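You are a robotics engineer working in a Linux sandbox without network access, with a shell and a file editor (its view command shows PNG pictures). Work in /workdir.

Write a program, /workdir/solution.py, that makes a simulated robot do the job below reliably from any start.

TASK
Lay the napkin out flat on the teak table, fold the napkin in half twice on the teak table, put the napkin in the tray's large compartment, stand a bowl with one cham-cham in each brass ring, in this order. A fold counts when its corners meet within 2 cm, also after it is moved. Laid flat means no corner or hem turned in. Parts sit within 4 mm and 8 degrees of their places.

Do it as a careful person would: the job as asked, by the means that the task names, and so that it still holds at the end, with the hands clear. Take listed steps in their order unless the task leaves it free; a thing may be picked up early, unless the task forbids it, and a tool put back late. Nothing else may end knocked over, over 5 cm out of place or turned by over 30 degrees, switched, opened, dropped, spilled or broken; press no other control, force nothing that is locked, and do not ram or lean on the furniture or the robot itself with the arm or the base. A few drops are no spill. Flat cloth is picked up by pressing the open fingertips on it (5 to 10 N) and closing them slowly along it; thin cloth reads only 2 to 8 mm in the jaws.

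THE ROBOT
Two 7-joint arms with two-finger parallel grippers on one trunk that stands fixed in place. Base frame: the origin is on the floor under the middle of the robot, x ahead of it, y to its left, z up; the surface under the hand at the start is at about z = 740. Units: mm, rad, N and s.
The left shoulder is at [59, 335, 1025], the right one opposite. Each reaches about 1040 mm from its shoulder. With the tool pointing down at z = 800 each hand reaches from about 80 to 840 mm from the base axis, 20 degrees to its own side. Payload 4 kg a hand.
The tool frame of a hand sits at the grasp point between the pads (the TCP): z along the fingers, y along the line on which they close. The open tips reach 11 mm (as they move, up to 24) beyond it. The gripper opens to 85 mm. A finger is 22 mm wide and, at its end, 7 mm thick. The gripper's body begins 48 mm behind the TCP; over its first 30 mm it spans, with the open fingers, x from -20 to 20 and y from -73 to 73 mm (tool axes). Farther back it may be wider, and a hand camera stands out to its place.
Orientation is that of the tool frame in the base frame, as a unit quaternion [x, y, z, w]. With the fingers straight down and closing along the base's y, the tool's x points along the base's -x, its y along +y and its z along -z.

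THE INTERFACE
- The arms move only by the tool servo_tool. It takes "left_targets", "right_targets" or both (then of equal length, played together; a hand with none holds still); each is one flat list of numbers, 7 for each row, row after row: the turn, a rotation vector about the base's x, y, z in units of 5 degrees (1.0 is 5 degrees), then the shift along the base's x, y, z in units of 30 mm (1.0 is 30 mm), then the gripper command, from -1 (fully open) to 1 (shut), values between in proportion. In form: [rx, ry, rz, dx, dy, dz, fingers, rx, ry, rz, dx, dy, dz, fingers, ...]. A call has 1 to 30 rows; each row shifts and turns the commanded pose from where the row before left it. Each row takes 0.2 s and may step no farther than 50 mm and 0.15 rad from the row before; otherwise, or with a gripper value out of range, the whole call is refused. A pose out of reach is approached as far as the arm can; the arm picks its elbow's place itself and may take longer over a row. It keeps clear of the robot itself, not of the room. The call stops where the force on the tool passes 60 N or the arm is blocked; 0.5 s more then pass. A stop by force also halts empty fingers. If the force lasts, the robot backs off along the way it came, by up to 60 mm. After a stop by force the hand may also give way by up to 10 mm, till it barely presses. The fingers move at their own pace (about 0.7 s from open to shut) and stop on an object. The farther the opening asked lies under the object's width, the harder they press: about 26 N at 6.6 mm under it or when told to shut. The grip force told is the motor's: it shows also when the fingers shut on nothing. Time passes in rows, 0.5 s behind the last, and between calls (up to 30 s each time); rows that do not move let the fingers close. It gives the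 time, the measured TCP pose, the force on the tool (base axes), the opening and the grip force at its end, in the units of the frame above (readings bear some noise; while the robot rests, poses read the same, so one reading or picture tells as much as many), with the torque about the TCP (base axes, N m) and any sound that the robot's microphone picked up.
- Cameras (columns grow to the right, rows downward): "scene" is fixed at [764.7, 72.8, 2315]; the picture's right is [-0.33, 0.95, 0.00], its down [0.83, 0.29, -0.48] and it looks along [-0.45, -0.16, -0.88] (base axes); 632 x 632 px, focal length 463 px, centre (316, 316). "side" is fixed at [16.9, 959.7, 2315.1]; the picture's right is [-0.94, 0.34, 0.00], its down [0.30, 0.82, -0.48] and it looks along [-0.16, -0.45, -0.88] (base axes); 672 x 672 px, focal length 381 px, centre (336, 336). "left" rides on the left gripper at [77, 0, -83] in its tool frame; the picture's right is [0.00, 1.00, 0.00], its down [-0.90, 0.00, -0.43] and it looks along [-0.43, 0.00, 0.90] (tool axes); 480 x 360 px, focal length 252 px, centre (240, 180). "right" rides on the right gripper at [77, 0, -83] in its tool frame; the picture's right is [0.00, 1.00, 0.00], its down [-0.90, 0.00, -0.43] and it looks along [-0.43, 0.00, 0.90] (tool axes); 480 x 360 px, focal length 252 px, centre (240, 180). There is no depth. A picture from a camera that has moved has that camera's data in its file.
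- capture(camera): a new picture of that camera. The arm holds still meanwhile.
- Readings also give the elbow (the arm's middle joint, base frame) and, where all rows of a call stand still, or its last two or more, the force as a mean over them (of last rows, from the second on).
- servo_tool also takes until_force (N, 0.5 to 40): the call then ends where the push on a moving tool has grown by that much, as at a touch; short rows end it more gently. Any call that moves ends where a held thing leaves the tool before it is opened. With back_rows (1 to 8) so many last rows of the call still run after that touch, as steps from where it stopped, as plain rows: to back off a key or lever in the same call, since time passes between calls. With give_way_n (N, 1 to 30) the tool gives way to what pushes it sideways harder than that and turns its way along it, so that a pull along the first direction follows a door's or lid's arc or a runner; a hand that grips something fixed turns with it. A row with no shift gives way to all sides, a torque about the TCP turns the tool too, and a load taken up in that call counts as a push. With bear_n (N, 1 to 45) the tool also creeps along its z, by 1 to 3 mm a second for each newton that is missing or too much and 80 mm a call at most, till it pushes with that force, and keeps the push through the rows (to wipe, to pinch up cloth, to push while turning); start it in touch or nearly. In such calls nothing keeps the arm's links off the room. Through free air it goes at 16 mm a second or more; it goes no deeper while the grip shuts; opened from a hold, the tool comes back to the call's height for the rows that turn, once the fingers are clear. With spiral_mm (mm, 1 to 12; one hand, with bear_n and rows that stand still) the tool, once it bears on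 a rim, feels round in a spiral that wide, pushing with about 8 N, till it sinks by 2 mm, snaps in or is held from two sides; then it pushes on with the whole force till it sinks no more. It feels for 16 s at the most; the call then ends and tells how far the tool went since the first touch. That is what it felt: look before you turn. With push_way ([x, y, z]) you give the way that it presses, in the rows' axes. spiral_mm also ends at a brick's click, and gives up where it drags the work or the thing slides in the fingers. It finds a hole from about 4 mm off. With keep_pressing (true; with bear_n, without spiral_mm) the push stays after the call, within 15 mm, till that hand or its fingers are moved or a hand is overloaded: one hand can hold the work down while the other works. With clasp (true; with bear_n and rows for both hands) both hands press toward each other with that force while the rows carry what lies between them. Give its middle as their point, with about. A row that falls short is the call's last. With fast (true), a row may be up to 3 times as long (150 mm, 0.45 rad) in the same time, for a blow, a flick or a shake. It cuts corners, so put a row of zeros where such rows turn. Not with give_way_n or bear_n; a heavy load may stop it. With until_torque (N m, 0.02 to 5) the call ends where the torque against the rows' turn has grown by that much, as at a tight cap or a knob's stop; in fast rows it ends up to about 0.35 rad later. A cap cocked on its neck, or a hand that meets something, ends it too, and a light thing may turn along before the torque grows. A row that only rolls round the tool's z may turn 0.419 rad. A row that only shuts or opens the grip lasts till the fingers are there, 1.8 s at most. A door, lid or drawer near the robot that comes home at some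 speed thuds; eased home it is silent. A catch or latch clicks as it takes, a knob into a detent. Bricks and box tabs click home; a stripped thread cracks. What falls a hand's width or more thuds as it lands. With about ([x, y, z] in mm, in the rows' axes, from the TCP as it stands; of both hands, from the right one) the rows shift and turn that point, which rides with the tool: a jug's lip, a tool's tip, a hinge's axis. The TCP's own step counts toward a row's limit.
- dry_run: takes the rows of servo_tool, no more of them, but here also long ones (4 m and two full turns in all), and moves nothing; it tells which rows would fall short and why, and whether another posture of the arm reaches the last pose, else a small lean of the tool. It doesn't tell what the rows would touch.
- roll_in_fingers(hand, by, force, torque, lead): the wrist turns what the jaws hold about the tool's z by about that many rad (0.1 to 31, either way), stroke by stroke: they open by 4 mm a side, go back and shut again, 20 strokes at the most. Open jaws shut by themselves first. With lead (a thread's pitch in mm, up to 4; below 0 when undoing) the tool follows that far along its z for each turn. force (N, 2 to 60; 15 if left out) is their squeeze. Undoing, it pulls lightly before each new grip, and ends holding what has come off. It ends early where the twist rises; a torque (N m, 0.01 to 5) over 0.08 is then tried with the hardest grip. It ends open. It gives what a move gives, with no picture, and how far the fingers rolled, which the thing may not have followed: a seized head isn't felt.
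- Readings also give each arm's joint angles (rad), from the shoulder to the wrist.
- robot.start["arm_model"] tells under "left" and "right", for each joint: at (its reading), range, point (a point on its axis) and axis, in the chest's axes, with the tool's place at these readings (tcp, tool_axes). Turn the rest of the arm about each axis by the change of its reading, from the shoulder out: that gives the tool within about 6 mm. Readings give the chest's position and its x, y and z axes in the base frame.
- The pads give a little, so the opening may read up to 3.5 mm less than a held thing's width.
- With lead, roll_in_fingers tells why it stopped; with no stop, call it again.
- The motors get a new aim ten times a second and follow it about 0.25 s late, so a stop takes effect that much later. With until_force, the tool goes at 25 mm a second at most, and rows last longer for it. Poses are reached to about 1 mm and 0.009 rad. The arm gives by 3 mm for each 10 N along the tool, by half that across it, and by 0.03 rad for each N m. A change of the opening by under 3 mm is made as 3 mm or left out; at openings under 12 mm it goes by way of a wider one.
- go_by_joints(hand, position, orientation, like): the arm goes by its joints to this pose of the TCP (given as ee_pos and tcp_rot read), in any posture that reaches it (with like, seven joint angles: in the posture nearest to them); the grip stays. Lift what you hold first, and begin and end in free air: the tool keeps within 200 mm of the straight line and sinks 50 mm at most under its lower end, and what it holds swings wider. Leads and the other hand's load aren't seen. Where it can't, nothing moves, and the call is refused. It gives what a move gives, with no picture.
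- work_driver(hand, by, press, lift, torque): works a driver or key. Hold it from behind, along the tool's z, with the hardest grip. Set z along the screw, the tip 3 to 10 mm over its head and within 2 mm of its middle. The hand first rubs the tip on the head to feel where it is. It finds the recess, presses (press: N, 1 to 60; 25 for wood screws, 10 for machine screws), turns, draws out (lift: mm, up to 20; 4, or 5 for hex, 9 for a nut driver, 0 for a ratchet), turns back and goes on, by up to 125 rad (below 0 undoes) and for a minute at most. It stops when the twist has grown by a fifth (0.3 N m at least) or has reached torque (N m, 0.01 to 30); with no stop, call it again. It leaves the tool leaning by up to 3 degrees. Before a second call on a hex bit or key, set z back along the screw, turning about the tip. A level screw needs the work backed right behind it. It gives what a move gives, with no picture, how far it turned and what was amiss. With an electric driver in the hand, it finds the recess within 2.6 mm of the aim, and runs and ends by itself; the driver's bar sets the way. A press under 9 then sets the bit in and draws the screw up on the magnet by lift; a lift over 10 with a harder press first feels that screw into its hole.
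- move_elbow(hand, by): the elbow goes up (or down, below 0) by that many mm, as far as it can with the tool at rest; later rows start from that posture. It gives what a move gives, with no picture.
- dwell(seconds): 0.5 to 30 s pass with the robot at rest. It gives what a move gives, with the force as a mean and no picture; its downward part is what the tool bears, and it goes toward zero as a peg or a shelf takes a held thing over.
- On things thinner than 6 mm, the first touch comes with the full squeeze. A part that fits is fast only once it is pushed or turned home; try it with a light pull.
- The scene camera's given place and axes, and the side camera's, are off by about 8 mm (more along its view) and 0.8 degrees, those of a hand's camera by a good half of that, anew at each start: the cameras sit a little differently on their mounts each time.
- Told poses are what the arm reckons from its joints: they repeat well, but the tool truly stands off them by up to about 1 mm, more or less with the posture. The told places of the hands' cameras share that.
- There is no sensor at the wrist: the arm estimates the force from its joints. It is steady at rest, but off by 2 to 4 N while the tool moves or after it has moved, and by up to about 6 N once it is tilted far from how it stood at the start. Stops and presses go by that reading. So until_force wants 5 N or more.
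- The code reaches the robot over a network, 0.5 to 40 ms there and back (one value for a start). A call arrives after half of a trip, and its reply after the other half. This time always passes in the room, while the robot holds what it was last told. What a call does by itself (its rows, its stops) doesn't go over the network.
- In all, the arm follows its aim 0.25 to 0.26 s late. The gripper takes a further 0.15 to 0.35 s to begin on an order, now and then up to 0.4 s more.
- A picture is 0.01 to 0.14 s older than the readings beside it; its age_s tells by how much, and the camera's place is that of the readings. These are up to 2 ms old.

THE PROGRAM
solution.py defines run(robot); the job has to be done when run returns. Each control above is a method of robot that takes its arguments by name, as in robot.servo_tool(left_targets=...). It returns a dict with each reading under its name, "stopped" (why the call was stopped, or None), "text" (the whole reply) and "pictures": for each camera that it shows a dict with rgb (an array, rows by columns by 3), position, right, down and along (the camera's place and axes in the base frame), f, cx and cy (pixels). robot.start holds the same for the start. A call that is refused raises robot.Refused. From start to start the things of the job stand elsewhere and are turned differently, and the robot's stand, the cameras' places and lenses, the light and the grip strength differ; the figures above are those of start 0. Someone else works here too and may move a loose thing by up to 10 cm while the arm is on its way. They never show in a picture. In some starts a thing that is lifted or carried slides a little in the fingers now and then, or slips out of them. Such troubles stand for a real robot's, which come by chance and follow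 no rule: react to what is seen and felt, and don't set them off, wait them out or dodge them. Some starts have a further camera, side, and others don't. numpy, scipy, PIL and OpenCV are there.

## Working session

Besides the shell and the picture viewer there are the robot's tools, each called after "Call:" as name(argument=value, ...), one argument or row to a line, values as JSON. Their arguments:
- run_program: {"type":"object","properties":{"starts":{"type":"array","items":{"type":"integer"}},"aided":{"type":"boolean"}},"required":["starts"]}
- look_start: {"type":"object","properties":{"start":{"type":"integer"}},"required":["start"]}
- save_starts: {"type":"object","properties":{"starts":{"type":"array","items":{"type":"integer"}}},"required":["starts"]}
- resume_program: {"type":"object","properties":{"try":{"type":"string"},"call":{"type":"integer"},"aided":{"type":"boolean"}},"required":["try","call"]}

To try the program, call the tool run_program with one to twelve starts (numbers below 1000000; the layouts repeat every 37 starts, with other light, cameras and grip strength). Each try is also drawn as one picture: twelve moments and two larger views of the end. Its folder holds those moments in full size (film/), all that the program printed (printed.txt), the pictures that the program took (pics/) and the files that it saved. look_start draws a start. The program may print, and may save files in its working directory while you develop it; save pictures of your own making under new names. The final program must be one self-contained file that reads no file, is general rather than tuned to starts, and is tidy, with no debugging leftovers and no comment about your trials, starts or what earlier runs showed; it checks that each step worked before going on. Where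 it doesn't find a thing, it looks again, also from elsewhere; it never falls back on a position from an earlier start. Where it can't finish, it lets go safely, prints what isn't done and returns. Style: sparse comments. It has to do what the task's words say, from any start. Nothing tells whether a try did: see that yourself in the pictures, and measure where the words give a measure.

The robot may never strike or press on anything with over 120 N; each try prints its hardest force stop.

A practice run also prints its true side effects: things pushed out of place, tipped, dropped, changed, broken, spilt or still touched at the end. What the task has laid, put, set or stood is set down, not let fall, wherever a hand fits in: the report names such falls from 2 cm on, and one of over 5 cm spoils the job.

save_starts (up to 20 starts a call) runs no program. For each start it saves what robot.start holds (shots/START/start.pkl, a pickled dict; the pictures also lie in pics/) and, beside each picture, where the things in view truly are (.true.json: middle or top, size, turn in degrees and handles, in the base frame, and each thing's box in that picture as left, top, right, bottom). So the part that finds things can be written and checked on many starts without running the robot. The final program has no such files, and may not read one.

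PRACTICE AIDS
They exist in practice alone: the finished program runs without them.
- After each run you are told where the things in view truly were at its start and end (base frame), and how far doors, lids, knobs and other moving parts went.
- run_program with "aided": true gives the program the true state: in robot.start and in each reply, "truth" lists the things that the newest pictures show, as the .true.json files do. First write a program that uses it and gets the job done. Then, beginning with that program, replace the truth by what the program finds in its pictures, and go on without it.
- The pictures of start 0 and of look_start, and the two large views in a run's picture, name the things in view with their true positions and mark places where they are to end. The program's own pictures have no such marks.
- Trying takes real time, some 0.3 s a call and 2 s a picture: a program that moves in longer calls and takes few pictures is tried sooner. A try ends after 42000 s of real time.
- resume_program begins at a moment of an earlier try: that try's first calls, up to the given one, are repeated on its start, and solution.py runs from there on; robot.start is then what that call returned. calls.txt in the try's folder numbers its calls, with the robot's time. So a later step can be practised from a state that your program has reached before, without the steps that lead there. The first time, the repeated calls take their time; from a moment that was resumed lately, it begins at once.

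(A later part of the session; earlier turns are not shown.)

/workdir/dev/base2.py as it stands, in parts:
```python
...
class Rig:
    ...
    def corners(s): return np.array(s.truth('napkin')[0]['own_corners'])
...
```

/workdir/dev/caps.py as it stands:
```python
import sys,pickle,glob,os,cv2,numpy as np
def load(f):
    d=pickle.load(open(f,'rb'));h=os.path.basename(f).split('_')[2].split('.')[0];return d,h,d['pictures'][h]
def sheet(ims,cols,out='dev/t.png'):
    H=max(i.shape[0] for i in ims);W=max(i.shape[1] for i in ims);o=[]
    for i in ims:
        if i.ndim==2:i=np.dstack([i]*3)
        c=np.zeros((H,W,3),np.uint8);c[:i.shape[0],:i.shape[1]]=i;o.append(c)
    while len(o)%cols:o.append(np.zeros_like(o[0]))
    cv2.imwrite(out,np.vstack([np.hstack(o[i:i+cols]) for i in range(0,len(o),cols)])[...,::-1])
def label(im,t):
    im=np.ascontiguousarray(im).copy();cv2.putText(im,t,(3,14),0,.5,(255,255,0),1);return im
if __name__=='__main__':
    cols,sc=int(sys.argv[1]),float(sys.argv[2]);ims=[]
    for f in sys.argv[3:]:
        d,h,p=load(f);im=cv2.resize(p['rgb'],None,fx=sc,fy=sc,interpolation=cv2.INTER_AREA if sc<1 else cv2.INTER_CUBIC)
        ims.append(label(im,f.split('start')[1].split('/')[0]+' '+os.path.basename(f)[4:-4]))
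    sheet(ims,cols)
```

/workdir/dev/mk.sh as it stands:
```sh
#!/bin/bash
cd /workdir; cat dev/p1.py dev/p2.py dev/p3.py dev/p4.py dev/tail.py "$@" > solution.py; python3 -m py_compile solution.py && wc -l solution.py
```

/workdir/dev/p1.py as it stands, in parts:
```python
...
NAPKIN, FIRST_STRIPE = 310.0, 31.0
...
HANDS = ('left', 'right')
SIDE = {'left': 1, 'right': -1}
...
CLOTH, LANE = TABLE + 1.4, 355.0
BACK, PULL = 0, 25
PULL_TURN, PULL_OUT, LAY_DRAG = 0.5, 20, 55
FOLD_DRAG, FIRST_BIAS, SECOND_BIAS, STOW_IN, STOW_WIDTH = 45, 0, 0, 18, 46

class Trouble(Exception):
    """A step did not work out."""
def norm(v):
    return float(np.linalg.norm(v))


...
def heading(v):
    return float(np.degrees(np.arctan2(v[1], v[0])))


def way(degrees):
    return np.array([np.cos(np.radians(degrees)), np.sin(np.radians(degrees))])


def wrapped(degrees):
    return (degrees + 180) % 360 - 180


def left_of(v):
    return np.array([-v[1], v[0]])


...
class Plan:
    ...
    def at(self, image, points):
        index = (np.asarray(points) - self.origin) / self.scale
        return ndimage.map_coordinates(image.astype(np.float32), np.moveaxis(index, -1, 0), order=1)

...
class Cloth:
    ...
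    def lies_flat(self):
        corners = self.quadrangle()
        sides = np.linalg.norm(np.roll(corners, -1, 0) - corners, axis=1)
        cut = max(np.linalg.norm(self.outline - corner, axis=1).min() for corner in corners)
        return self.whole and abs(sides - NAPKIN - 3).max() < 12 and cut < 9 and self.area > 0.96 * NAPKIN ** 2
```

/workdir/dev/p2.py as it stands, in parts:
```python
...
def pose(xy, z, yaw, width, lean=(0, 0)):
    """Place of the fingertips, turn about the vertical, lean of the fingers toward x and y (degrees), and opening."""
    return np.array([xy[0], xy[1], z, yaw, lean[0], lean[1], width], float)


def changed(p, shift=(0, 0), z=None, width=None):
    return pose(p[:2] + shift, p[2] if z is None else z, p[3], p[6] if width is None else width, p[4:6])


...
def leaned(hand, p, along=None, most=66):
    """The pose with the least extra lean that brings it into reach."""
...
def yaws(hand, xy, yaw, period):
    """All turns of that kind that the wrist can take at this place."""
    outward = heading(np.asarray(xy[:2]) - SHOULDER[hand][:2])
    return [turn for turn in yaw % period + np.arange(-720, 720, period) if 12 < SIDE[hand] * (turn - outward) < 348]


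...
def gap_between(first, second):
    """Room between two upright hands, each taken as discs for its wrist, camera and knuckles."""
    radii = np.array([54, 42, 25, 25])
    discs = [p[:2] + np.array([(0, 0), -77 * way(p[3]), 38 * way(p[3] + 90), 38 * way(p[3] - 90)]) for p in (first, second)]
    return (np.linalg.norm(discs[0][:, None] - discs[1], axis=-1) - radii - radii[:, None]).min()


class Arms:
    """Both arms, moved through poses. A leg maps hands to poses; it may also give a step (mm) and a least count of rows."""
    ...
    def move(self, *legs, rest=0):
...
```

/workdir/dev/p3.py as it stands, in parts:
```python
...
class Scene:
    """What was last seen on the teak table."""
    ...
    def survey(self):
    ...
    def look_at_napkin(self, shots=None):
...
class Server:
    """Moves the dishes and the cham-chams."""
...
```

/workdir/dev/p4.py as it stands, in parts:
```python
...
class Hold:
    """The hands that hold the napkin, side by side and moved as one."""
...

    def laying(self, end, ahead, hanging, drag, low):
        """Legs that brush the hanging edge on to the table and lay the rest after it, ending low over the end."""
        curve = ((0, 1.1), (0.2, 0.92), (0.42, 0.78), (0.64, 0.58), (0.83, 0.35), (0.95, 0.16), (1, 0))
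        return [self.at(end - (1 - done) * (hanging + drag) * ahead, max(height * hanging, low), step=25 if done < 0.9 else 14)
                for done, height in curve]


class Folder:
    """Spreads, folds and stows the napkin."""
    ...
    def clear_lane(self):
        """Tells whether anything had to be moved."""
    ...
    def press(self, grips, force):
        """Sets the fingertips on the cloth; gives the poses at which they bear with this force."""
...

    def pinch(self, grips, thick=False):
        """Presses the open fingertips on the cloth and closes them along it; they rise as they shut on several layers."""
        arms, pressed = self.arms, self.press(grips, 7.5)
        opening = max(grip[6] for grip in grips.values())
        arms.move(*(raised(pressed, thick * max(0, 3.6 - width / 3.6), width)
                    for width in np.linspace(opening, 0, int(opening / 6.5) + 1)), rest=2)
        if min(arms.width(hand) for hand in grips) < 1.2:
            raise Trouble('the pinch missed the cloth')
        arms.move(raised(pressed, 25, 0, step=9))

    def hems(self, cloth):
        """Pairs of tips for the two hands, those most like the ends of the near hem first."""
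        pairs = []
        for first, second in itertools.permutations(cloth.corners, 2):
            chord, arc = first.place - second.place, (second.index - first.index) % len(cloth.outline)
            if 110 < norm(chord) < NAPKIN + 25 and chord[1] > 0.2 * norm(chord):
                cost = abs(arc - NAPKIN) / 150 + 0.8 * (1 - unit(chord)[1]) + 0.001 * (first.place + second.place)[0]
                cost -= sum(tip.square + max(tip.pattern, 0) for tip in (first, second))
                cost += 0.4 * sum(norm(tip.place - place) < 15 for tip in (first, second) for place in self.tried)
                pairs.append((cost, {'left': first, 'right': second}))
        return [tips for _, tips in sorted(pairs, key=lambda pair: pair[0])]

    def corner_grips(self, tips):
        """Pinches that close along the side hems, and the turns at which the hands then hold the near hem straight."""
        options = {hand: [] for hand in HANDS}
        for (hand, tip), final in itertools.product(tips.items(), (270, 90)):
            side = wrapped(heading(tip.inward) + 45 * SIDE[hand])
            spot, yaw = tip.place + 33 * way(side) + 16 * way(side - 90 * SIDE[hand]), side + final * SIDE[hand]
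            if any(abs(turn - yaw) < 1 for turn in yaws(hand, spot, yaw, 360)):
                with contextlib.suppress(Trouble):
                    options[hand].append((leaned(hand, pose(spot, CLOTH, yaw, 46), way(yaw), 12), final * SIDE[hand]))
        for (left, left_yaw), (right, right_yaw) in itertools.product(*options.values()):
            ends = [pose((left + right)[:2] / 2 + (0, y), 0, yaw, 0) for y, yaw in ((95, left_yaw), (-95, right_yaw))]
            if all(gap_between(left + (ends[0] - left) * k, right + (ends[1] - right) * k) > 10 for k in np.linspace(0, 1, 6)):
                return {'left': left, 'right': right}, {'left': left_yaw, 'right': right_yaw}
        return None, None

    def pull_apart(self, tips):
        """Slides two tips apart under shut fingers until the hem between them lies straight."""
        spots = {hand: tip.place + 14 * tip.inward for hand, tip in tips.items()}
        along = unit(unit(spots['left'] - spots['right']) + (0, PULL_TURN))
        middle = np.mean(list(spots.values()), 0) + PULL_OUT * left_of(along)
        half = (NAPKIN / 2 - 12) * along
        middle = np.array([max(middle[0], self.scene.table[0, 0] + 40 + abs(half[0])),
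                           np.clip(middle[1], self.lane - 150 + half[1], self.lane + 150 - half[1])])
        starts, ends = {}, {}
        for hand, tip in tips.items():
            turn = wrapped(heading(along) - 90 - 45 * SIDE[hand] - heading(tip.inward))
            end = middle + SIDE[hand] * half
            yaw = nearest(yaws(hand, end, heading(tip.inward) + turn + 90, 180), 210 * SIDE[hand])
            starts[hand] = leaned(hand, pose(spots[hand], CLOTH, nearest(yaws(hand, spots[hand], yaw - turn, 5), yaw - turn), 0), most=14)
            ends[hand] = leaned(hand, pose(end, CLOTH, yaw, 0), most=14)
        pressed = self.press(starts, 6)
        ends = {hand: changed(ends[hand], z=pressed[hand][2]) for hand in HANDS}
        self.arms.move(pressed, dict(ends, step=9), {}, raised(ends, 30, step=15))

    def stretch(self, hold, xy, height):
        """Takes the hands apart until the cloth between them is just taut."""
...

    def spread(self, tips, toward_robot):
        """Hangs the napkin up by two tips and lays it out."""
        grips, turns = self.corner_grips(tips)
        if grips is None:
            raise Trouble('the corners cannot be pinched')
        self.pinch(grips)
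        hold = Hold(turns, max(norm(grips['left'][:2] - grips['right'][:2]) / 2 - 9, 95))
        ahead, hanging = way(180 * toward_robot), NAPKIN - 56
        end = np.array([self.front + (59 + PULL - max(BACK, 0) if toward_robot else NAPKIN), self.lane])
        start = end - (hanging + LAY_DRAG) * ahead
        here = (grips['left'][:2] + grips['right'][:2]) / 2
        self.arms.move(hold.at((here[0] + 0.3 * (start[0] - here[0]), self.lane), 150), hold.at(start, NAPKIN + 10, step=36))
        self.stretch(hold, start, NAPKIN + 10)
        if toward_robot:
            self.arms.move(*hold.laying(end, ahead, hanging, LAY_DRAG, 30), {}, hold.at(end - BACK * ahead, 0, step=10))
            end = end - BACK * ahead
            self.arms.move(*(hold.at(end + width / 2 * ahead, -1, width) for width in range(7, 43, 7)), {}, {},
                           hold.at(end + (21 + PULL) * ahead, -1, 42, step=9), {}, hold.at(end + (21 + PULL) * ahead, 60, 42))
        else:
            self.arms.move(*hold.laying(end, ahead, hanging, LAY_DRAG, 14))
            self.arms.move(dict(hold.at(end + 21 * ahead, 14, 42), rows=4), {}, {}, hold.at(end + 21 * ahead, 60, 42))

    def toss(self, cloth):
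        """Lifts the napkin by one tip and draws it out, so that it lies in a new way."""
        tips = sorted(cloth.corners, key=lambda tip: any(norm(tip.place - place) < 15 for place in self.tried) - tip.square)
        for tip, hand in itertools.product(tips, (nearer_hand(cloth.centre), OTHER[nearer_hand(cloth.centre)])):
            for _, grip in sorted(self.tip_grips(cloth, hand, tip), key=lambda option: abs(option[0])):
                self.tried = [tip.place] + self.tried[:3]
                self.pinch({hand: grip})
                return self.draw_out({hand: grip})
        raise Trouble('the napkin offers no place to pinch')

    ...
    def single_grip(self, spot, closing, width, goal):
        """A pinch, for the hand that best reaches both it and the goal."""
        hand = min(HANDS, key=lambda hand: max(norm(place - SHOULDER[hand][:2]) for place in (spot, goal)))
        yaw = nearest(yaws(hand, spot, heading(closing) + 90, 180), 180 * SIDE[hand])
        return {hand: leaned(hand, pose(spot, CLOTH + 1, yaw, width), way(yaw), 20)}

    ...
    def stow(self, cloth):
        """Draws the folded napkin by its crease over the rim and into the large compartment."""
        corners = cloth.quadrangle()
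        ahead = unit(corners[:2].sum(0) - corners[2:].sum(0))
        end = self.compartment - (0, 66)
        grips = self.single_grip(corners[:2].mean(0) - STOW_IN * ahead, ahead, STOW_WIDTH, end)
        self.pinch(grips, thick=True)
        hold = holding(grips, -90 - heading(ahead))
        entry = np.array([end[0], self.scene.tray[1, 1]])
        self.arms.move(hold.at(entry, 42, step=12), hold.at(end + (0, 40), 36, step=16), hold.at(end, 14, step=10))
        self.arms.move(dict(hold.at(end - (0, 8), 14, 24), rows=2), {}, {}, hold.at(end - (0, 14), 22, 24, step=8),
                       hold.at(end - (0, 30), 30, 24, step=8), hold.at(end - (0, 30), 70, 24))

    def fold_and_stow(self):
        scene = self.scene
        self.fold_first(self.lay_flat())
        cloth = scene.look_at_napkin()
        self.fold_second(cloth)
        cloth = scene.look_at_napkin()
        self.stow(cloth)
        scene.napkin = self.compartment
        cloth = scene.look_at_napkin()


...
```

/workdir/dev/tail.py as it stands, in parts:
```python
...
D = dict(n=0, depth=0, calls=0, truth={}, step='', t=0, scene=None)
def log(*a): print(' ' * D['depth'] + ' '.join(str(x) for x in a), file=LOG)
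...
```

View /workdir/dev/t.png

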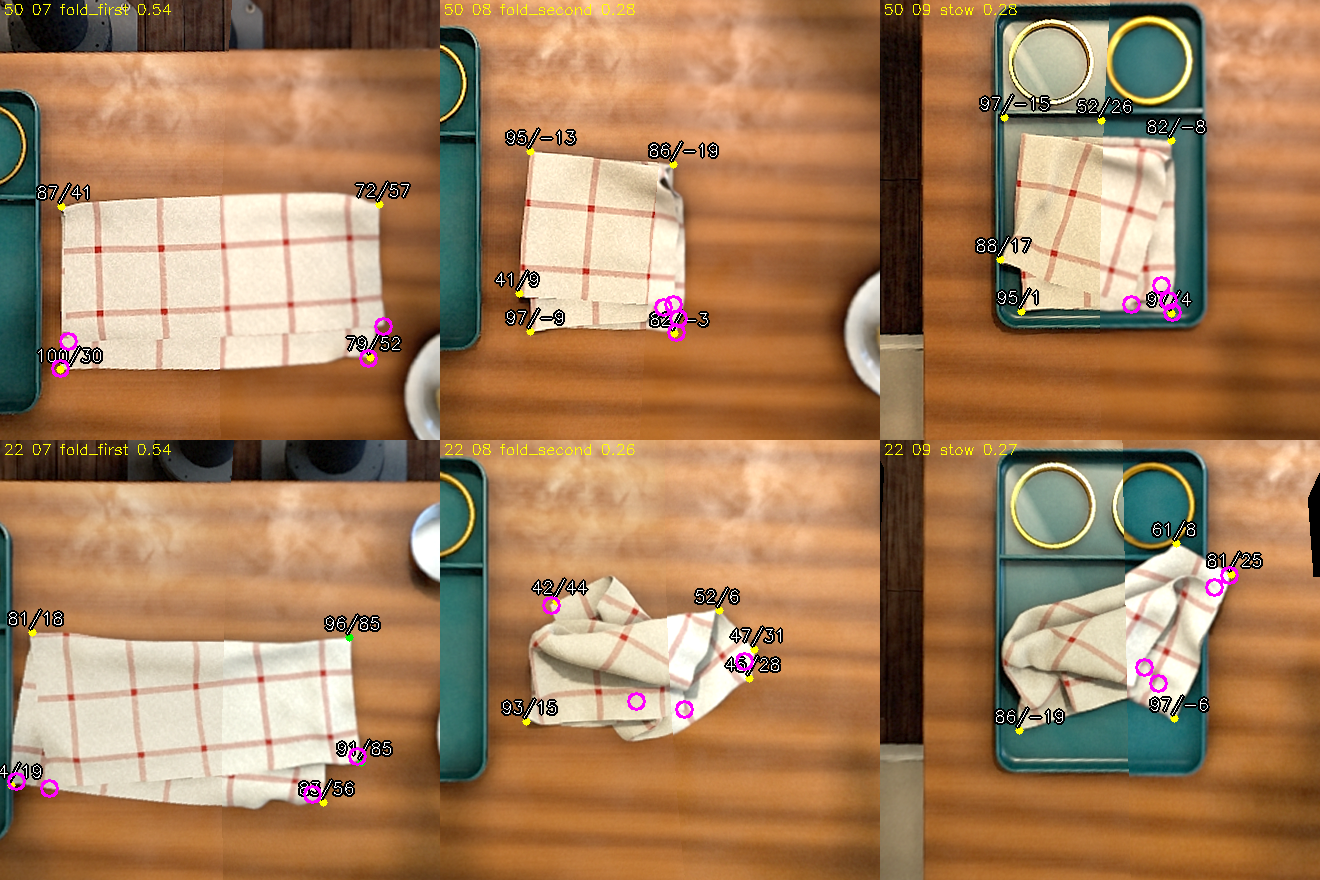

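```bash
cd /workdir; sed -n '/> fold_second/,/> look/p' runs/020_start3/log.txt | cut -c1-150; cp dev/p4.py dev/p4_020.py; python3 - <<'E'
s=open('dev/p4.py').read()
def swap(a,b,new):
    global s
    i=s.index(a);j=s.index(b,i);s=s[:i]+new+s[j:]
swap("    def pinch(","    def hems(",'''    def pinch(self, grips, thick=False, shifts=None):
        """Presses the open fingertips on the cloth and closes them along it. With shifts, the hands move as they close."""
        arms, pressed = self.arms, self.press(grips, PRESS)
        opening = max(grip[6] for grip in grips.values())
        for_width = lambda width, rise: {
            hand: changed(p, (1 - width / opening) * shifts[hand] if shifts else 0, p[2] + rise, width) for hand, p in pressed.items()}
        arms.move(*(for_width(width, thick * max(0, 3.6 - width / 3.6))
                    for width in np.linspace(opening, 0, int(opening / 6.5) + 1)), rest=2)
        if min(arms.width(hand) for hand in grips) < 1.2:
            raise Trouble('the pinch missed the cloth')
        arms.move(dict(for_width(0, 25), step=9))

''')
swap("    def corner_grips(","    def pull_apart(",'''    def corner_grips(self, tips):
        """Pinches that close along the hem between two tips, or None where the hands cannot make them."""
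        grips = {}
        for hand, tip in tips.items():
            across = wrapped(heading(tip.inward) + 45 * SIDE[hand])
            spot = tip.place + 14 * way(across) + FIRST_STRIPE * way(across - 90 * SIDE[hand])
            yaw = across + 180 * SIDE[hand]
            if not any(abs(turn - yaw) < 1 for turn in yaws(hand, spot, yaw, 360)):
                return None
            try:
                grips[hand] = leaned(hand, pose(spot, CLOTH, yaw, PINCH), way(yaw), 14)
            except Trouble:
                return None
        return grips if gap_between(*grips.values()) > 50 else None

''')
swap("    def spread(","    def toss(",'''    def spread(self, tips, toward_robot):
        """Hangs the napkin up by two tips and lays it out."""
        grips = self.corner_grips(tips)
        if grips is None:
            raise Trouble('the corners cannot be pinched')
        self.pinch(grips, shifts={hand: PINCH / 2 * way(grip[3] + 90 * SIDE[hand]) for hand, grip in grips.items()})
        held = [self.arms.pose[hand][:2] for hand in HANDS]
        hold = Hold({hand: 180 * side for hand, side in SIDE.items()}, np.clip(norm(held[0] - held[1]) / 2 - 6, 70, 93))
        ahead, hanging = way(180 * toward_robot), NAPKIN - 25
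        end = np.array([self.front + (14 if toward_robot else NAPKIN), self.lane])
        start = end - (hanging + LAY_DRAG) * ahead
        here = np.mean(held, 0)
        self.arms.move(hold.at((here[0] + 0.3 * (start[0] - here[0]), self.lane), 150), hold.at(start, NAPKIN + 20, step=36))
        self.stretch(hold, start, NAPKIN + 20)
        self.arms.move(*hold.laying(end, ahead, hanging, LAY_DRAG, 14))
        if not toward_robot:
            self.arms.move(dict(hold.at(end, 14, 42), rows=4), {}, {}, hold.at(end, 60, 42))
            return
        self.arms.move(hold.at(end, -DIP, step=7), {},
                       *(hold.wider(width / 2).at(end, -DIP, width) for width in range(7, 43, 7)), {}, {},
                       hold.wider(21 + PULL).at(end, -DIP, 42, step=4), {}, hold.wider(21 + PULL).at(end, 60, 42))

''')
s=s.replace('''    def laying(self''','''    def wider(self, by):
        return Hold(self.yaw, self.half + by)

    def laying(self''')
s=s.replace('''        end = self.compartment - (0, 66)
        grips = self.single_grip(corners[:2].mean(0) - STOW_IN * ahead, ahead, STOW_WIDTH, end)''','''        end = self.compartment - (0, 66)
        grips = self.single_grip(corners[:2].mean(0) - STOW_IN * ahead, left_of(ahead), STOW_WIDTH, end)''')
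swap("        self.arms.move(dict(hold.at(end - (0, 8), 14, 24)","    def fold_and_stow",'''        self.arms.move(hold.at(end, 9, step=5), dict(hold.at(end, 9, 46), rows=6), {}, {}, hold.at(end, 70, 46))

''')
open('dev/p4.py','w').write(s)
s=open('dev/p1.py').read()
s=s.replace("BACK, PULL = 0, 25","PINCH, PRESS, DIP, PULL = 46.0, 7.5, 1.5, 5").replace("45, 0, 0, 18, 46","45, 0, 0, 11, 46")
open('dev/p1.py','w').write(s)
E
cat > dev/x3.py <<'E'
def trial(robot):
    scene = Scene(Arms(robot)); server = Server(scene); f = Folder(scene, server)
    scene.survey()
    cloth = scene.look_at_napkin(None if f.clear_lane() else scene.shots[-2:])
    f.pull_apart(f.hems(cloth)[0]); cloth = scene.look_at_napkin()
    for k in range(4):
        tips = f.hems(cloth)[0]; log('tips', [t.place for t in tips.values()])
        chord = norm(tips['left'].place - tips['right'].place)
        toward = all(t.clean for t in tips.values()) and chord > 288
        if k and chord < 300 and D['last'] != 'pull_apart': f.pull_apart(tips)
        else: D['tag'] = ' near' if toward else ' far'; f.spread(tips, toward)
        scene.napkin = np.array([f.front + 155, f.lane]); cloth = scene.look_at_napkin(); D['tag'] = ''
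        if cloth.lies_flat():
            f.lay_flat = lambda: cloth
            return f.fold_and_stow()
E
dev/mk.sh dev/x3.py
```

```text
> fold_second
 > pinch {'right': array([ 428.3,  -23.2,  742.4, -178.5,    0. ,    0. ,   55. ])}
  #96 servo 213.0 l [ 299.8  620.1 1039.6] F[-0.9  0.   0.8] w85.2/0.0 r [430.3 -23.5 859. ] F[-0.7  0.1 -1.1] w54.8/0.1  
  #97 servo 214.3 r [430.1 -23.3 786.5] F[-0.5  0.3 -0.9] w54.8/0.1  
  #98 servo 215.8 r [430.5 -23.  761.3] F[-1.3  0.6  4.9] w55.2/0.9  
  #99 servo 219.4 r [429.9 -22.9 766.2] F[ 0.3  0.3 -0.1] w10.8/23.7  
  #100 servo 220.5 r [429.8 -23.6 787.2] F[-0.2  0.4 -1.5] w10.8/24.5  
 #101 servo 225.8 r [ 438.9 -128.4  777.8] F[0.3 2.  0.2] w10.8/24.2  
 #102 servo 228.1 r [ 439.1 -171.7  824.4] F[-0.3  1.4 -0.7] w24.0/0.1  
> look_at_napkin
1240 solution.py
```

Call:
run_program(
  starts=[45,59,64,43,77,87,38,41,42,47,51,54],
  aided=true,
)

```text
start 45: the program ran to its end; ended at 114 s after 63 calls; force stops 0; side effects: none; picture: runs/021_start45/film.png
truly, at the start (base frame, mm): napkin middle [493.0, -19.0, 763.0], its own corners [[574.0, -83.0, 741.0], [544.0, 11.0, 741.0], [493.0, 68.0, 741.0], [402.0, -107.0, 741.0]], 25% lying open; teak table top [583.0, -92.0, 740.0], turned 90.0 degrees; tray's large compartment top [534.0, -400.0, 744.0], turned 90.0 degrees; steel katori bowl middle [356.0, 299.0, 754.0], turned -138.0 degrees; coconut cham-cham middle [521.0, 174.0, 755.0], turned 168.0 degrees; steel katori bowl middle [492.0, 327.0, 754.0], turned 74.0 degrees; coconut cham-cham middle [510.0, 120.0, 755.0], turned 168.0 degrees; sweets plate middle [516.0, 147.0, 748.0], turned 78.0 degrees; teal tray middle [483.0, -400.0, 749.0], turned -90.0 degrees; chrome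 bezel middle [615.0, 472.0, 743.0], turned -90.0 degrees; large brass crown middle [505.0, 505.0, 747.0], turned -90.0 degrees
truly, at the end (base frame, mm): napkin middle [546.0, -133.0, 743.0], its own corners [[587.0, -245.0, 741.0], [627.0, 7.0, 749.0], [406.0, 29.0, 741.0], [453.0, -256.0, 741.0]], 78% lying open; teak table top [583.0, -92.0, 740.0], turned 90.0 degrees; tray's large compartment top [534.0, -400.0, 744.0], turned 90.0 degrees; steel katori bowl middle [356.0, 299.0, 754.0], turned -138.0 degrees; coconut cham-cham middle [521.0, 174.0, 755.0], turned 168.0 degrees; steel katori bowl middle [492.0, 327.0, 754.0], turned 74.0 degrees; coconut cham-cham middle [510.0, 120.0, 755.0], turned 168.0 degrees; sweets plate middle [516.0, 147.0, 748.0], turned 78.0 degrees; teal tray middle [483.0, -400.0, 749.0], turned -90.0 degrees

start 59: the program ran to its end; ended at 117 s after 67 calls; force stops 0; side effects: none; picture: runs/021_start59/film.png
truly, at the start (base frame, mm): napkin middle [686.0, -104.0, 767.0], its own corners [[774.0, -157.0, 741.0], [722.0, -62.0, 740.0], [677.0, -6.0, 741.0], [586.0, -186.0, 748.0]], 24% lying open; teak table top [733.0, -142.0, 740.0], turned 90.0 degrees; tray's large compartment top [684.0, -450.0, 744.0], turned 90.0 degrees; steel katori bowl middle [515.0, 267.0, 754.0], turned -65.0 degrees; coconut cham-cham middle [675.0, 169.0, 755.0], turned -162.0 degrees; steel katori bowl middle [504.0, 80.0, 754.0], turned 83.0 degrees; coconut cham-cham middle [692.0, 117.0, 755.0], turned -162.0 degrees; sweets plate middle [684.0, 143.0, 748.0], turned 108.0 degrees
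truly, at the end (base frame, mm): napkin middle [692.0, -190.0, 744.0], its own corners [[750.0, -322.0, 742.0], [750.0, -117.0, 745.0], [577.0, -192.0, 741.0], [547.0, -326.0, 741.0]], 60% lying open; teak table top [733.0, -142.0, 740.0], turned 90.0 degrees; tray's large compartment top [684.0, -450.0, 744.0], turned 90.0 degrees; steel katori bowl middle [515.0, 267.0, 754.0], turned -65.0 degrees; coconut cham-cham middle [675.0, 169.0, 755.0], turned -162.0 degrees; steel katori bowl middle [504.0, 80.0, 754.0], turned 83.0 degrees; coconut cham-cham middle [692.0, 117.0, 755.0], turned -162.0 degrees; teal tray middle [633.0, -450.0, 749.0], turned -90.0 degrees; sweets plate middle [684.0, 143.0, 748.0], turned 108.0 degrees

start 64: the program ran to its end; ended at 29 s after 15 calls; force stops 0; side effects: none; picture: runs/021_start64/film.png
truly, at the start (base frame, mm): napkin middle [466.0, -237.0, 766.0], its own corners [[572.0, -250.0, 741.0], [508.0, -166.0, 741.0], [426.0, -141.0, 742.0], [405.0, -351.0, 741.0]], 29% lying open; teak table top [533.0, -242.0, 740.0], turned 90.0 degrees; tray's large compartment top [484.0, -550.0, 744.0], turned 90.0 degrees; steel katori bowl middle [390.0, 132.0, 754.0], turned -50.0 degrees; coconut cham-cham middle [573.0, 38.0, 755.0], turned 169.0 degrees; steel katori bowl middle [392.0, -1.0, 754.0], turned -174.0 degrees; coconut cham-cham middle [562.0, -16.0, 755.0], turned 169.0 degrees; sweets plate middle [567.0, 11.0, 748.0], turned 79.0 degrees; teal tray middle [433.0, -550.0, 749.0], turned -90.0 degrees; chrome bezel middle [565.0, 322.0, 743.0], turned -90.0 degrees; large brass crown middle [455.0, 355.0, 747.0], turned -90.0 degrees; stove knob middle [655.0, 325.0, 751.0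], turned -55.0 degrees
truly, at the end (base frame, mm): napkin middle [465.0, -227.0, 764.0], its own corners [[568.0, -252.0, 741.0], [509.0, -166.0, 741.0], [410.0, -98.0, 742.0], [406.0, -352.0, 741.0]], 32% lying open; teak table top [533.0, -242.0, 740.0], turned 90.0 degrees; tray's large compartment top [484.0, -550.0, 744.0], turned 90.0 degrees; steel katori bowl middle [390.0, 132.0, 754.0], turned -50.0 degrees; coconut cham-cham middle [573.0, 38.0, 755.0], turned 169.0 degrees; steel katori bowl middle [392.0, -1.0, 754.0], turned -174.0 degrees; coconut cham-cham middle [562.0, -16.0, 755.0], turned 169.0 degrees; teal tray middle [433.0, -550.0, 749.0], turned -90.0 degrees; sweets plate middle [567.0, 11.0, 748.0], turned 79.0 degrees
EXC Trouble('the corners cannot be pinched')

start 43: the program ran to its end; ended at 128 s after 71 calls; force stops 0; side effects: none; picture: runs/021_start43/film.png
truly, at the start (base frame, mm): napkin middle [579.0, -140.0, 762.0], its own corners [[669.0, -194.0, 741.0], [622.0, -101.0, 741.0], [579.0, -38.0, 741.0], [483.0, -230.0, 741.0]], 28% lying open; teak table top [633.0, -142.0, 740.0], turned 90.0 degrees; tray's large compartment top [584.0, -450.0, 744.0], turned 90.0 degrees; steel katori bowl middle [438.0, 217.0, 754.0], turned 112.0 degrees; coconut cham-cham middle [629.0, 178.0, 755.0], turned 150.0 degrees; steel katori bowl middle [406.0, 80.0, 754.0], turned -24.0 degrees; coconut cham-cham middle [601.0, 130.0, 755.0], turned 150.0 degrees; teal tray middle [533.0, -450.0, 749.0], turned -90.0 degrees; sweets plate middle [615.0, 154.0, 748.0], turned 60.0 degrees
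truly, at the end (base frame, mm): napkin middle [499.0, -184.0, 742.0], its own corners [[653.0, -339.0, 741.0], [648.0, -32.0, 741.0], [341.0, -32.0, 741.0], [371.0, -324.0, 741.0]], 95% lying open; teak table top [633.0, -142.0, 740.0], turned 90.0 degrees; tray's large compartment top [584.0, -450.0, 744.0], turned 90.0 degrees; steel katori bowl middle [438.0, 217.0, 754.0], turned 112.0 degrees; coconut cham-cham middle [629.0, 178.0, 755.0], turned 150.0 degrees; steel katori bowl middle [406.0, 80.0, 754.0], turned -24.0 degrees; coconut cham-cham middle [601.0, 130.0, 755.0], turned 150.0 degrees; teal tray middle [533.0, -450.0, 749.0], turned -90.0 degrees; sweets plate middle [615.0, 154.0, 748.0], turned 60.0 degrees

start 77: the program ran to its end; ended at 197 s after 103 calls; force stops 0; side effects: none; picture: runs/021_start77/film.png
truly, at the start (base frame, mm): napkin middle [395.0, 90.0, 767.0], its own corners [[482.0, 33.0, 741.0], [439.0, 132.0, 742.0], [392.0, 205.0, 741.0], [290.0, 13.0, 741.0]], 26% lying open; teak table top [483.0, 8.0, 740.0], turned 90.0 degrees; tray's large compartment top [434.0, -300.0, 744.0], turned 90.0 degrees; steel katori bowl middle [268.0, 447.0, 754.0], turned 66.0 degrees; coconut cham-cham middle [456.0, 315.0, 755.0], turned -176.0 degrees; steel katori bowl middle [279.0, 324.0, 754.0], turned 40.0 degrees; coconut cham-cham middle [460.0, 260.0, 755.0], turned -176.0 degrees; sweets plate middle [458.0, 287.0, 748.0], turned 94.0 degrees; chrome bezel middle [515.0, 572.0, 743.0], turned -90.0 degrees; stove knob middle [605.0, 575.0, 751.0], turned -55.0 degrees; large brass crown middle [405.0, 605.0, 747.0], turned -90.0 degrees; teal tray middle [383.0, -300.0, 749.0], turned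 -90.0 degrees; blue spill dish middle [552.0, 700.0, 747.0], turned -90.0 degrees
truly, at the end (base frame, mm): napkin middle [444.0, -277.0, 757.0], its own corners [[349.0, -198.0, 741.0], [478.0, -157.0, 741.0], [491.0, -244.0, 754.0], [501.0, -242.0, 745.0]], 28% lying open; teak table top [483.0, 8.0, 740.0], turned 90.0 degrees; tray's large compartment top [434.0, -303.0, 744.0], turned 91.0 degrees; steel katori bowl middle [268.0, 447.0, 754.0], turned 66.0 degrees; coconut cham-cham middle [456.0, 315.0, 755.0], turned -176.0 degrees; steel katori bowl middle [279.0, 324.0, 754.0], turned 40.0 degrees; coconut cham-cham middle [460.0, 260.0, 755.0], turned -176.0 degrees; teal tray middle [383.0, -303.0, 749.0], turned -89.0 degrees

start 87: the program ran to its end; ended at 167 s after 84 calls; force stops 0; side effects: none; picture: runs/021_start87/film.png
truly, at the start (base frame, mm): napkin middle [624.0, 314.0, 763.0], its own corners [[704.0, 241.0, 741.0], [688.0, 343.0, 740.0], [637.0, 405.0, 741.0], [510.0, 240.0, 741.0]], 30% lying open; teak table top [683.0, 308.0, 740.0], turned 90.0 degrees; tray's large compartment top [634.0, 0.0, 744.0], turned 90.0 degrees; steel katori bowl middle [487.0, 676.0, 754.0], turned 100.0 degrees; coconut cham-cham middle [716.0, 561.0, 755.0], turned -155.0 degrees; steel katori bowl middle [477.0, 558.0, 754.0], turned 179.0 degrees; coconut cham-cham middle [739.0, 511.0, 755.0], turned -155.0 degrees; teal tray middle [583.0, 0.0, 749.0], turned -90.0 degrees
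truly, at the end (base frame, mm): napkin middle [651.0, 26.0, 752.0], its own corners [[729.0, 58.0, 745.0], [731.0, 27.0, 747.0], [698.0, 157.0, 741.0], [588.0, 106.0, 741.0]], 34% lying open; teak table top [683.0, 308.0, 740.0], turned 90.0 degrees; tray's large compartment top [634.0, 0.0, 744.0], turned 90.0 degrees; steel katori bowl middle [487.0, 676.0, 754.0], turned 100.0 degrees; coconut cham-cham middle [716.0, 561.0, 755.0], turned -155.0 degrees; steel katori bowl middle [477.0, 558.0, 754.0], turned 179.0 degrees; coconut cham-cham middle [739.0, 511.0, 755.0], turned -155.0 degrees; teal tray middle [583.0, 0.0, 749.0], turned -90.0 degrees

start 38: the program ran to its end; ended at 22 s after 14 calls; force stops 0; side effects: none; picture: runs/021_start38/film.png
truly, at the start (base frame, mm): napkin middle [558.0, -28.0, 768.0], its own corners [[661.0, -33.0, 741.0], [591.0, 54.0, 741.0], [510.0, 58.0, 741.0], [485.0, -127.0, 741.0]], 23% lying open; teak table top [683.0, 8.0, 740.0], turned 90.0 degrees; tray's large compartment top [634.0, -300.0, 744.0], turned 90.0 degrees; steel katori bowl middle [475.0, 394.0, 754.0], turned 109.0 degrees; coconut cham-cham middle [708.0, 294.0, 755.0], turned -160.0 degrees; steel katori bowl middle [500.0, 271.0, 754.0], turned -52.0 degrees; coconut cham-cham middle [727.0, 242.0, 755.0], turned -160.0 degrees; sweets plate middle [717.0, 268.0, 748.0], turned 110.0 degrees; teal tray middle [583.0, -300.0, 749.0], turned -90.0 degrees; large brass crown middle [605.0, 605.0, 747.0], turned -90.0 degrees; chrome bezel middle [715.0, 572.0, 743.0], turned -90.0 degrees
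truly, at the end (base frame, mm): napkin middle [574.0, -37.0, 753.0], its own corners [[660.0, -27.0, 741.0], [666.0, 35.0, 751.0], [477.0, 95.0, 741.0], [454.0, -151.0, 741.0]], 36% lying open; teak table top [683.0, 8.0, 740.0], turned 90.0 degrees; tray's large compartment top [634.0, -300.0, 744.0], turned 90.0 degrees; steel katori bowl middle [475.0, 394.0, 754.0], turned 109.0 degrees; coconut cham-cham middle [708.0, 294.0, 755.0], turned -160.0 degrees; steel katori bowl middle [500.0, 271.0, 754.0], turned -52.0 degrees; coconut cham-cham middle [727.0, 242.0, 755.0], turned -160.0 degrees; teal tray middle [583.0, -300.0, 749.0], turned -90.0 degrees; sweets plate middle [717.0, 268.0, 748.0], turned 110.0 degrees
EXC Trouble('the corners cannot be pinched')

start 41: the program ran to its end; ended at 162 s after 83 calls; force stops 0; side effects: none; picture: runs/021_start41/film.png
truly, at the start (base frame, mm): napkin middle [547.0, -13.0, 762.0], its own corners [[648.0, -47.0, 741.0], [593.0, 40.0, 741.0], [534.0, 83.0, 744.0], [469.0, -113.0, 741.0]], 24% lying open; teak table top [583.0, -42.0, 740.0], turned 90.0 degrees; tray's large compartment top [534.0, -350.0, 744.0], turned 90.0 degrees; steel katori bowl middle [406.0, 364.0, 754.0], turned -136.0 degrees; coconut cham-cham middle [624.0, 197.0, 755.0], turned 152.0 degrees; steel katori bowl middle [365.0, 187.0, 754.0], turned -142.0 degrees; coconut cham-cham middle [598.0, 149.0, 755.0], turned 152.0 degrees; teal tray middle [483.0, -350.0, 749.0], turned -90.0 degrees; sweets plate middle [611.0, 173.0, 748.0], turned 62.0 degrees
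truly, at the end (base frame, mm): napkin middle [523.0, -351.0, 748.0], its own corners [[573.0, -258.0, 745.0], [569.0, -254.0, 745.0], [586.0, -274.0, 745.0], [578.0, -264.0, 745.0]], 26% lying open; teak table top [583.0, -42.0, 740.0], turned 90.0 degrees; tray's large compartment top [534.0, -350.0, 744.0], turned 90.0 degrees; steel katori bowl middle [406.0, 364.0, 754.0], turned -136.0 degrees; coconut cham-cham middle [624.0, 197.0, 755.0], turned 152.0 degrees; steel katori bowl middle [365.0, 187.0, 754.0], turned -142.0 degrees; coconut cham-cham middle [598.0, 149.0, 755.0], turned 152.0 degrees; teal tray middle [483.0, -350.0, 749.0], turned -90.0 degrees; sweets plate middle [611.0, 173.0, 748.0], turned 62.0 degrees

start 42: the program ran to its end; ended at 100 s after 54 calls; force stops 0; side effects: none; picture: runs/021_start42/film.png
truly, at the start (base frame, mm): napkin middle [584.0, -41.0, 767.0], its own corners [[670.0, -97.0, 741.0], [621.0, 8.0, 740.0], [587.0, 56.0, 741.0], [490.0, -125.0, 741.0]], 25% lying open; teak table top [633.0, -42.0, 740.0], turned 90.0 degrees; tray's large compartment top [584.0, -350.0, 744.0], turned 90.0 degrees; steel katori bowl middle [400.0, 357.0, 754.0], turned -154.0 degrees; coconut cham-cham middle [680.0, 244.0, 755.0], turned -168.0 degrees; steel katori bowl middle [526.0, 177.0, 754.0], turned -108.0 degrees; coconut cham-cham middle [692.0, 191.0, 755.0], turned -168.0 degrees; teal tray middle [533.0, -350.0, 749.0], turned -90.0 degrees; sweets plate middle [686.0, 218.0, 748.0], turned 102.0 degrees
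truly, at the end (base frame, mm): napkin middle [616.0, -63.0, 744.0], its own corners [[653.0, -202.0, 742.0], [668.0, 46.0, 774.0], [559.0, -5.0, 741.0], [470.0, -204.0, 741.0]], 63% lying open; teak table top [633.0, -42.0, 740.0], turned 90.0 degrees; tray's large compartment top [584.0, -350.0, 744.0], turned 90.0 degrees; steel katori bowl middle [400.0, 357.0, 754.0], turned -154.0 degrees; coconut cham-cham middle [680.0, 244.0, 755.0], turned -168.0 degrees; steel katori bowl middle [526.0, 177.0, 754.0], turned -108.0 degrees; coconut cham-cham middle [692.0, 191.0, 755.0], turned -168.0 degrees; teal tray middle [533.0, -350.0, 749.0], turned -90.0 degrees; sweets plate middle [686.0, 218.0, 748.0], turned 102.0 degrees
EXC Trouble('the corners cannot be pinched')

start 47: the program ran to its end; ended at 94 s after 53 calls; force stops 0; side effects: gu tray is still touched; gu napkin is still touched; picture: runs/021_start47/film.png
truly, at the start (base frame, mm): napkin middle [405.0, -20.0, 762.0], its own corners [[484.0, -97.0, 741.0], [465.0, 8.0, 741.0], [429.0, 71.0, 746.0], [280.0, -63.0, 741.0]], 28% lying open; teak table top [533.0, -42.0, 740.0], turned 90.0 degrees; tray's large compartment top [484.0, -350.0, 744.0], turned 90.0 degrees; steel katori bowl middle [297.0, 330.0, 754.0], turned 173.0 degrees; coconut cham-cham middle [468.0, 271.0, 755.0], turned -164.0 degrees; steel katori bowl middle [323.0, 212.0, 754.0], turned -163.0 degrees; coconut cham-cham middle [484.0, 219.0, 755.0], turned -164.0 degrees; sweets plate middle [476.0, 245.0, 748.0], turned 106.0 degrees; teal tray middle [433.0, -350.0, 749.0], turned -90.0 degrees; chrome bezel middle [565.0, 522.0, 743.0], turned -90.0 degrees; stove knob middle [655.0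, 525.0, 751.0], turned -55.0 degrees; large brass crown middle [455.0, 555.0, 747.0], turned -90.0 degrees
truly, at the end (base frame, mm): napkin middle [534.0, -89.0, 743.0], its own corners [[457.0, -222.0, 745.0], [379.0, 42.0, 742.0], [599.0, 76.0, 741.0], [590.0, -208.0, 741.0]], 73% lying open; teak table top [533.0, -42.0, 740.0], turned 90.0 degrees; tray's large compartment top [484.0, -352.0, 744.0], turned 90.0 degrees; steel katori bowl middle [297.0, 330.0, 754.0], turned 173.0 degrees; coconut cham-cham middle [468.0, 271.0, 755.0], turned -164.0 degrees; steel katori bowl middle [323.0, 212.0, 754.0], turned -163.0 degrees; coconut cham-cham middle [484.0, 219.0, 755.0], turned -164.0 degrees; teal tray middle [433.0, -352.0, 749.0], turned -90.0 degrees; sweets plate middle [476.0, 245.0, 748.0], turned 106.0 degrees
EXC Trouble('a hand fell short')

start 51: the program ran to its end; ended at 144 s after 86 calls; force stops 0; side effects: none; picture: runs/021_start51/film.png
truly, at the start (base frame, mm): napkin middle [571.0, -71.0, 767.0], its own corners [[672.0, -90.0, 741.0], [613.0, -1.0, 741.0], [531.0, 29.0, 741.0], [502.0, -179.0, 741.0]], 24% lying open; teak table top [633.0, -42.0, 740.0], turned 90.0 degrees; tray's large compartment top [584.0, -350.0, 744.0], turned 90.0 degrees; steel katori bowl middle [500.0, 355.0, 754.0], turned 147.0 degrees; coconut cham-cham middle [698.0, 214.0, 755.0], turned -176.0 degrees; steel katori bowl middle [407.0, 214.0, 754.0], turned 35.0 degrees; coconut cham-cham middle [702.0, 159.0, 755.0], turned -176.0 degrees; sweets plate middle [700.0, 186.0, 748.0], turned 94.0 degrees; teal tray middle [533.0, -350.0, 749.0], turned -90.0 degrees
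truly, at the end (base frame, mm): napkin middle [521.0, -71.0, 742.0], its own corners [[374.0, -236.0, 741.0], [369.0, 75.0, 746.0], [667.0, 94.0, 741.0], [671.0, -216.0, 741.0]], 96% lying open; teak table top [633.0, -42.0, 740.0], turned 90.0 degrees; tray's large compartment top [584.0, -350.0, 744.0], turned 90.0 degrees; steel katori bowl middle [500.0, 355.0, 754.0], turned 147.0 degrees; coconut cham-cham middle [698.0, 214.0, 755.0], turned -176.0 degrees; steel katori bowl middle [407.0, 214.0, 754.0], turned 35.0 degrees; coconut cham-cham middle [702.0, 159.0, 755.0], turned -176.0 degrees; teal tray middle [533.0, -350.0, 749.0], turned -90.0 degrees; sweets plate middle [700.0, 186.0, 748.0], turned 94.0 degrees

start 54: the program ran to its end; ended at 209 s after 110 calls; force stops 0; side effects: none; picture: runs/021_start54/film.png
truly, at the start (base frame, mm): napkin middle [582.0, -7.0, 764.0], its own corners [[679.0, -40.0, 741.0], [610.0, 35.0, 741.0], [558.0, 74.0, 741.0], [515.0, -112.0, 741.0]], 23% lying open; teak table top [683.0, 8.0, 740.0], turned 90.0 degrees; tray's large compartment top [634.0, -300.0, 744.0], turned 90.0 degrees; steel katori bowl middle [413.0, 374.0, 754.0], turned 125.0 degrees; coconut cham-cham middle [702.0, 252.0, 755.0], turned 159.0 degrees; steel katori bowl middle [457.0, 210.0, 754.0], turned -55.0 degrees; coconut cham-cham middle [683.0, 201.0, 755.0], turned 159.0 degrees; teal tray middle [583.0, -300.0, 749.0], turned -90.0 degrees; sweets plate middle [692.0, 227.0, 748.0], turned 69.0 degrees
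truly, at the end (base frame, mm): napkin middle [632.0, -295.0, 749.0], its own corners [[674.0, -198.0, 762.0], [709.0, -222.0, 745.0], [723.0, -256.0, 745.0], [678.0, -217.0, 745.0]], 28% lying open; teak table top [683.0, 8.0, 740.0], turned 90.0 degrees; tray's large compartment top [634.0, -300.0, 744.0], turned 90.0 degrees; steel katori bowl middle [413.0, 374.0, 754.0], turned 125.0 degrees; coconut cham-cham middle [702.0, 252.0, 755.0], turned 159.0 degrees; steel katori bowl middle [457.0, 210.0, 754.0], turned -55.0 degrees; coconut cham-cham middle [683.0, 201.0, 755.0], turned 159.0 degrees; teal tray middle [583.0, -300.0, 749.0], turned -90.0 degrees; sweets plate middle [692.0, 227.0, 748.0], turned 69.0 degrees
```

```bash
cd /workdir; python3 dev/cl.py 8 235 runs/021_start{45,59,43,77,87,41}; cp dev/t.png dev/t1.png; python3 dev/cl.py 8 235 runs/021_start{42,47,51,54,64,38}
```

```text
(no output)
```

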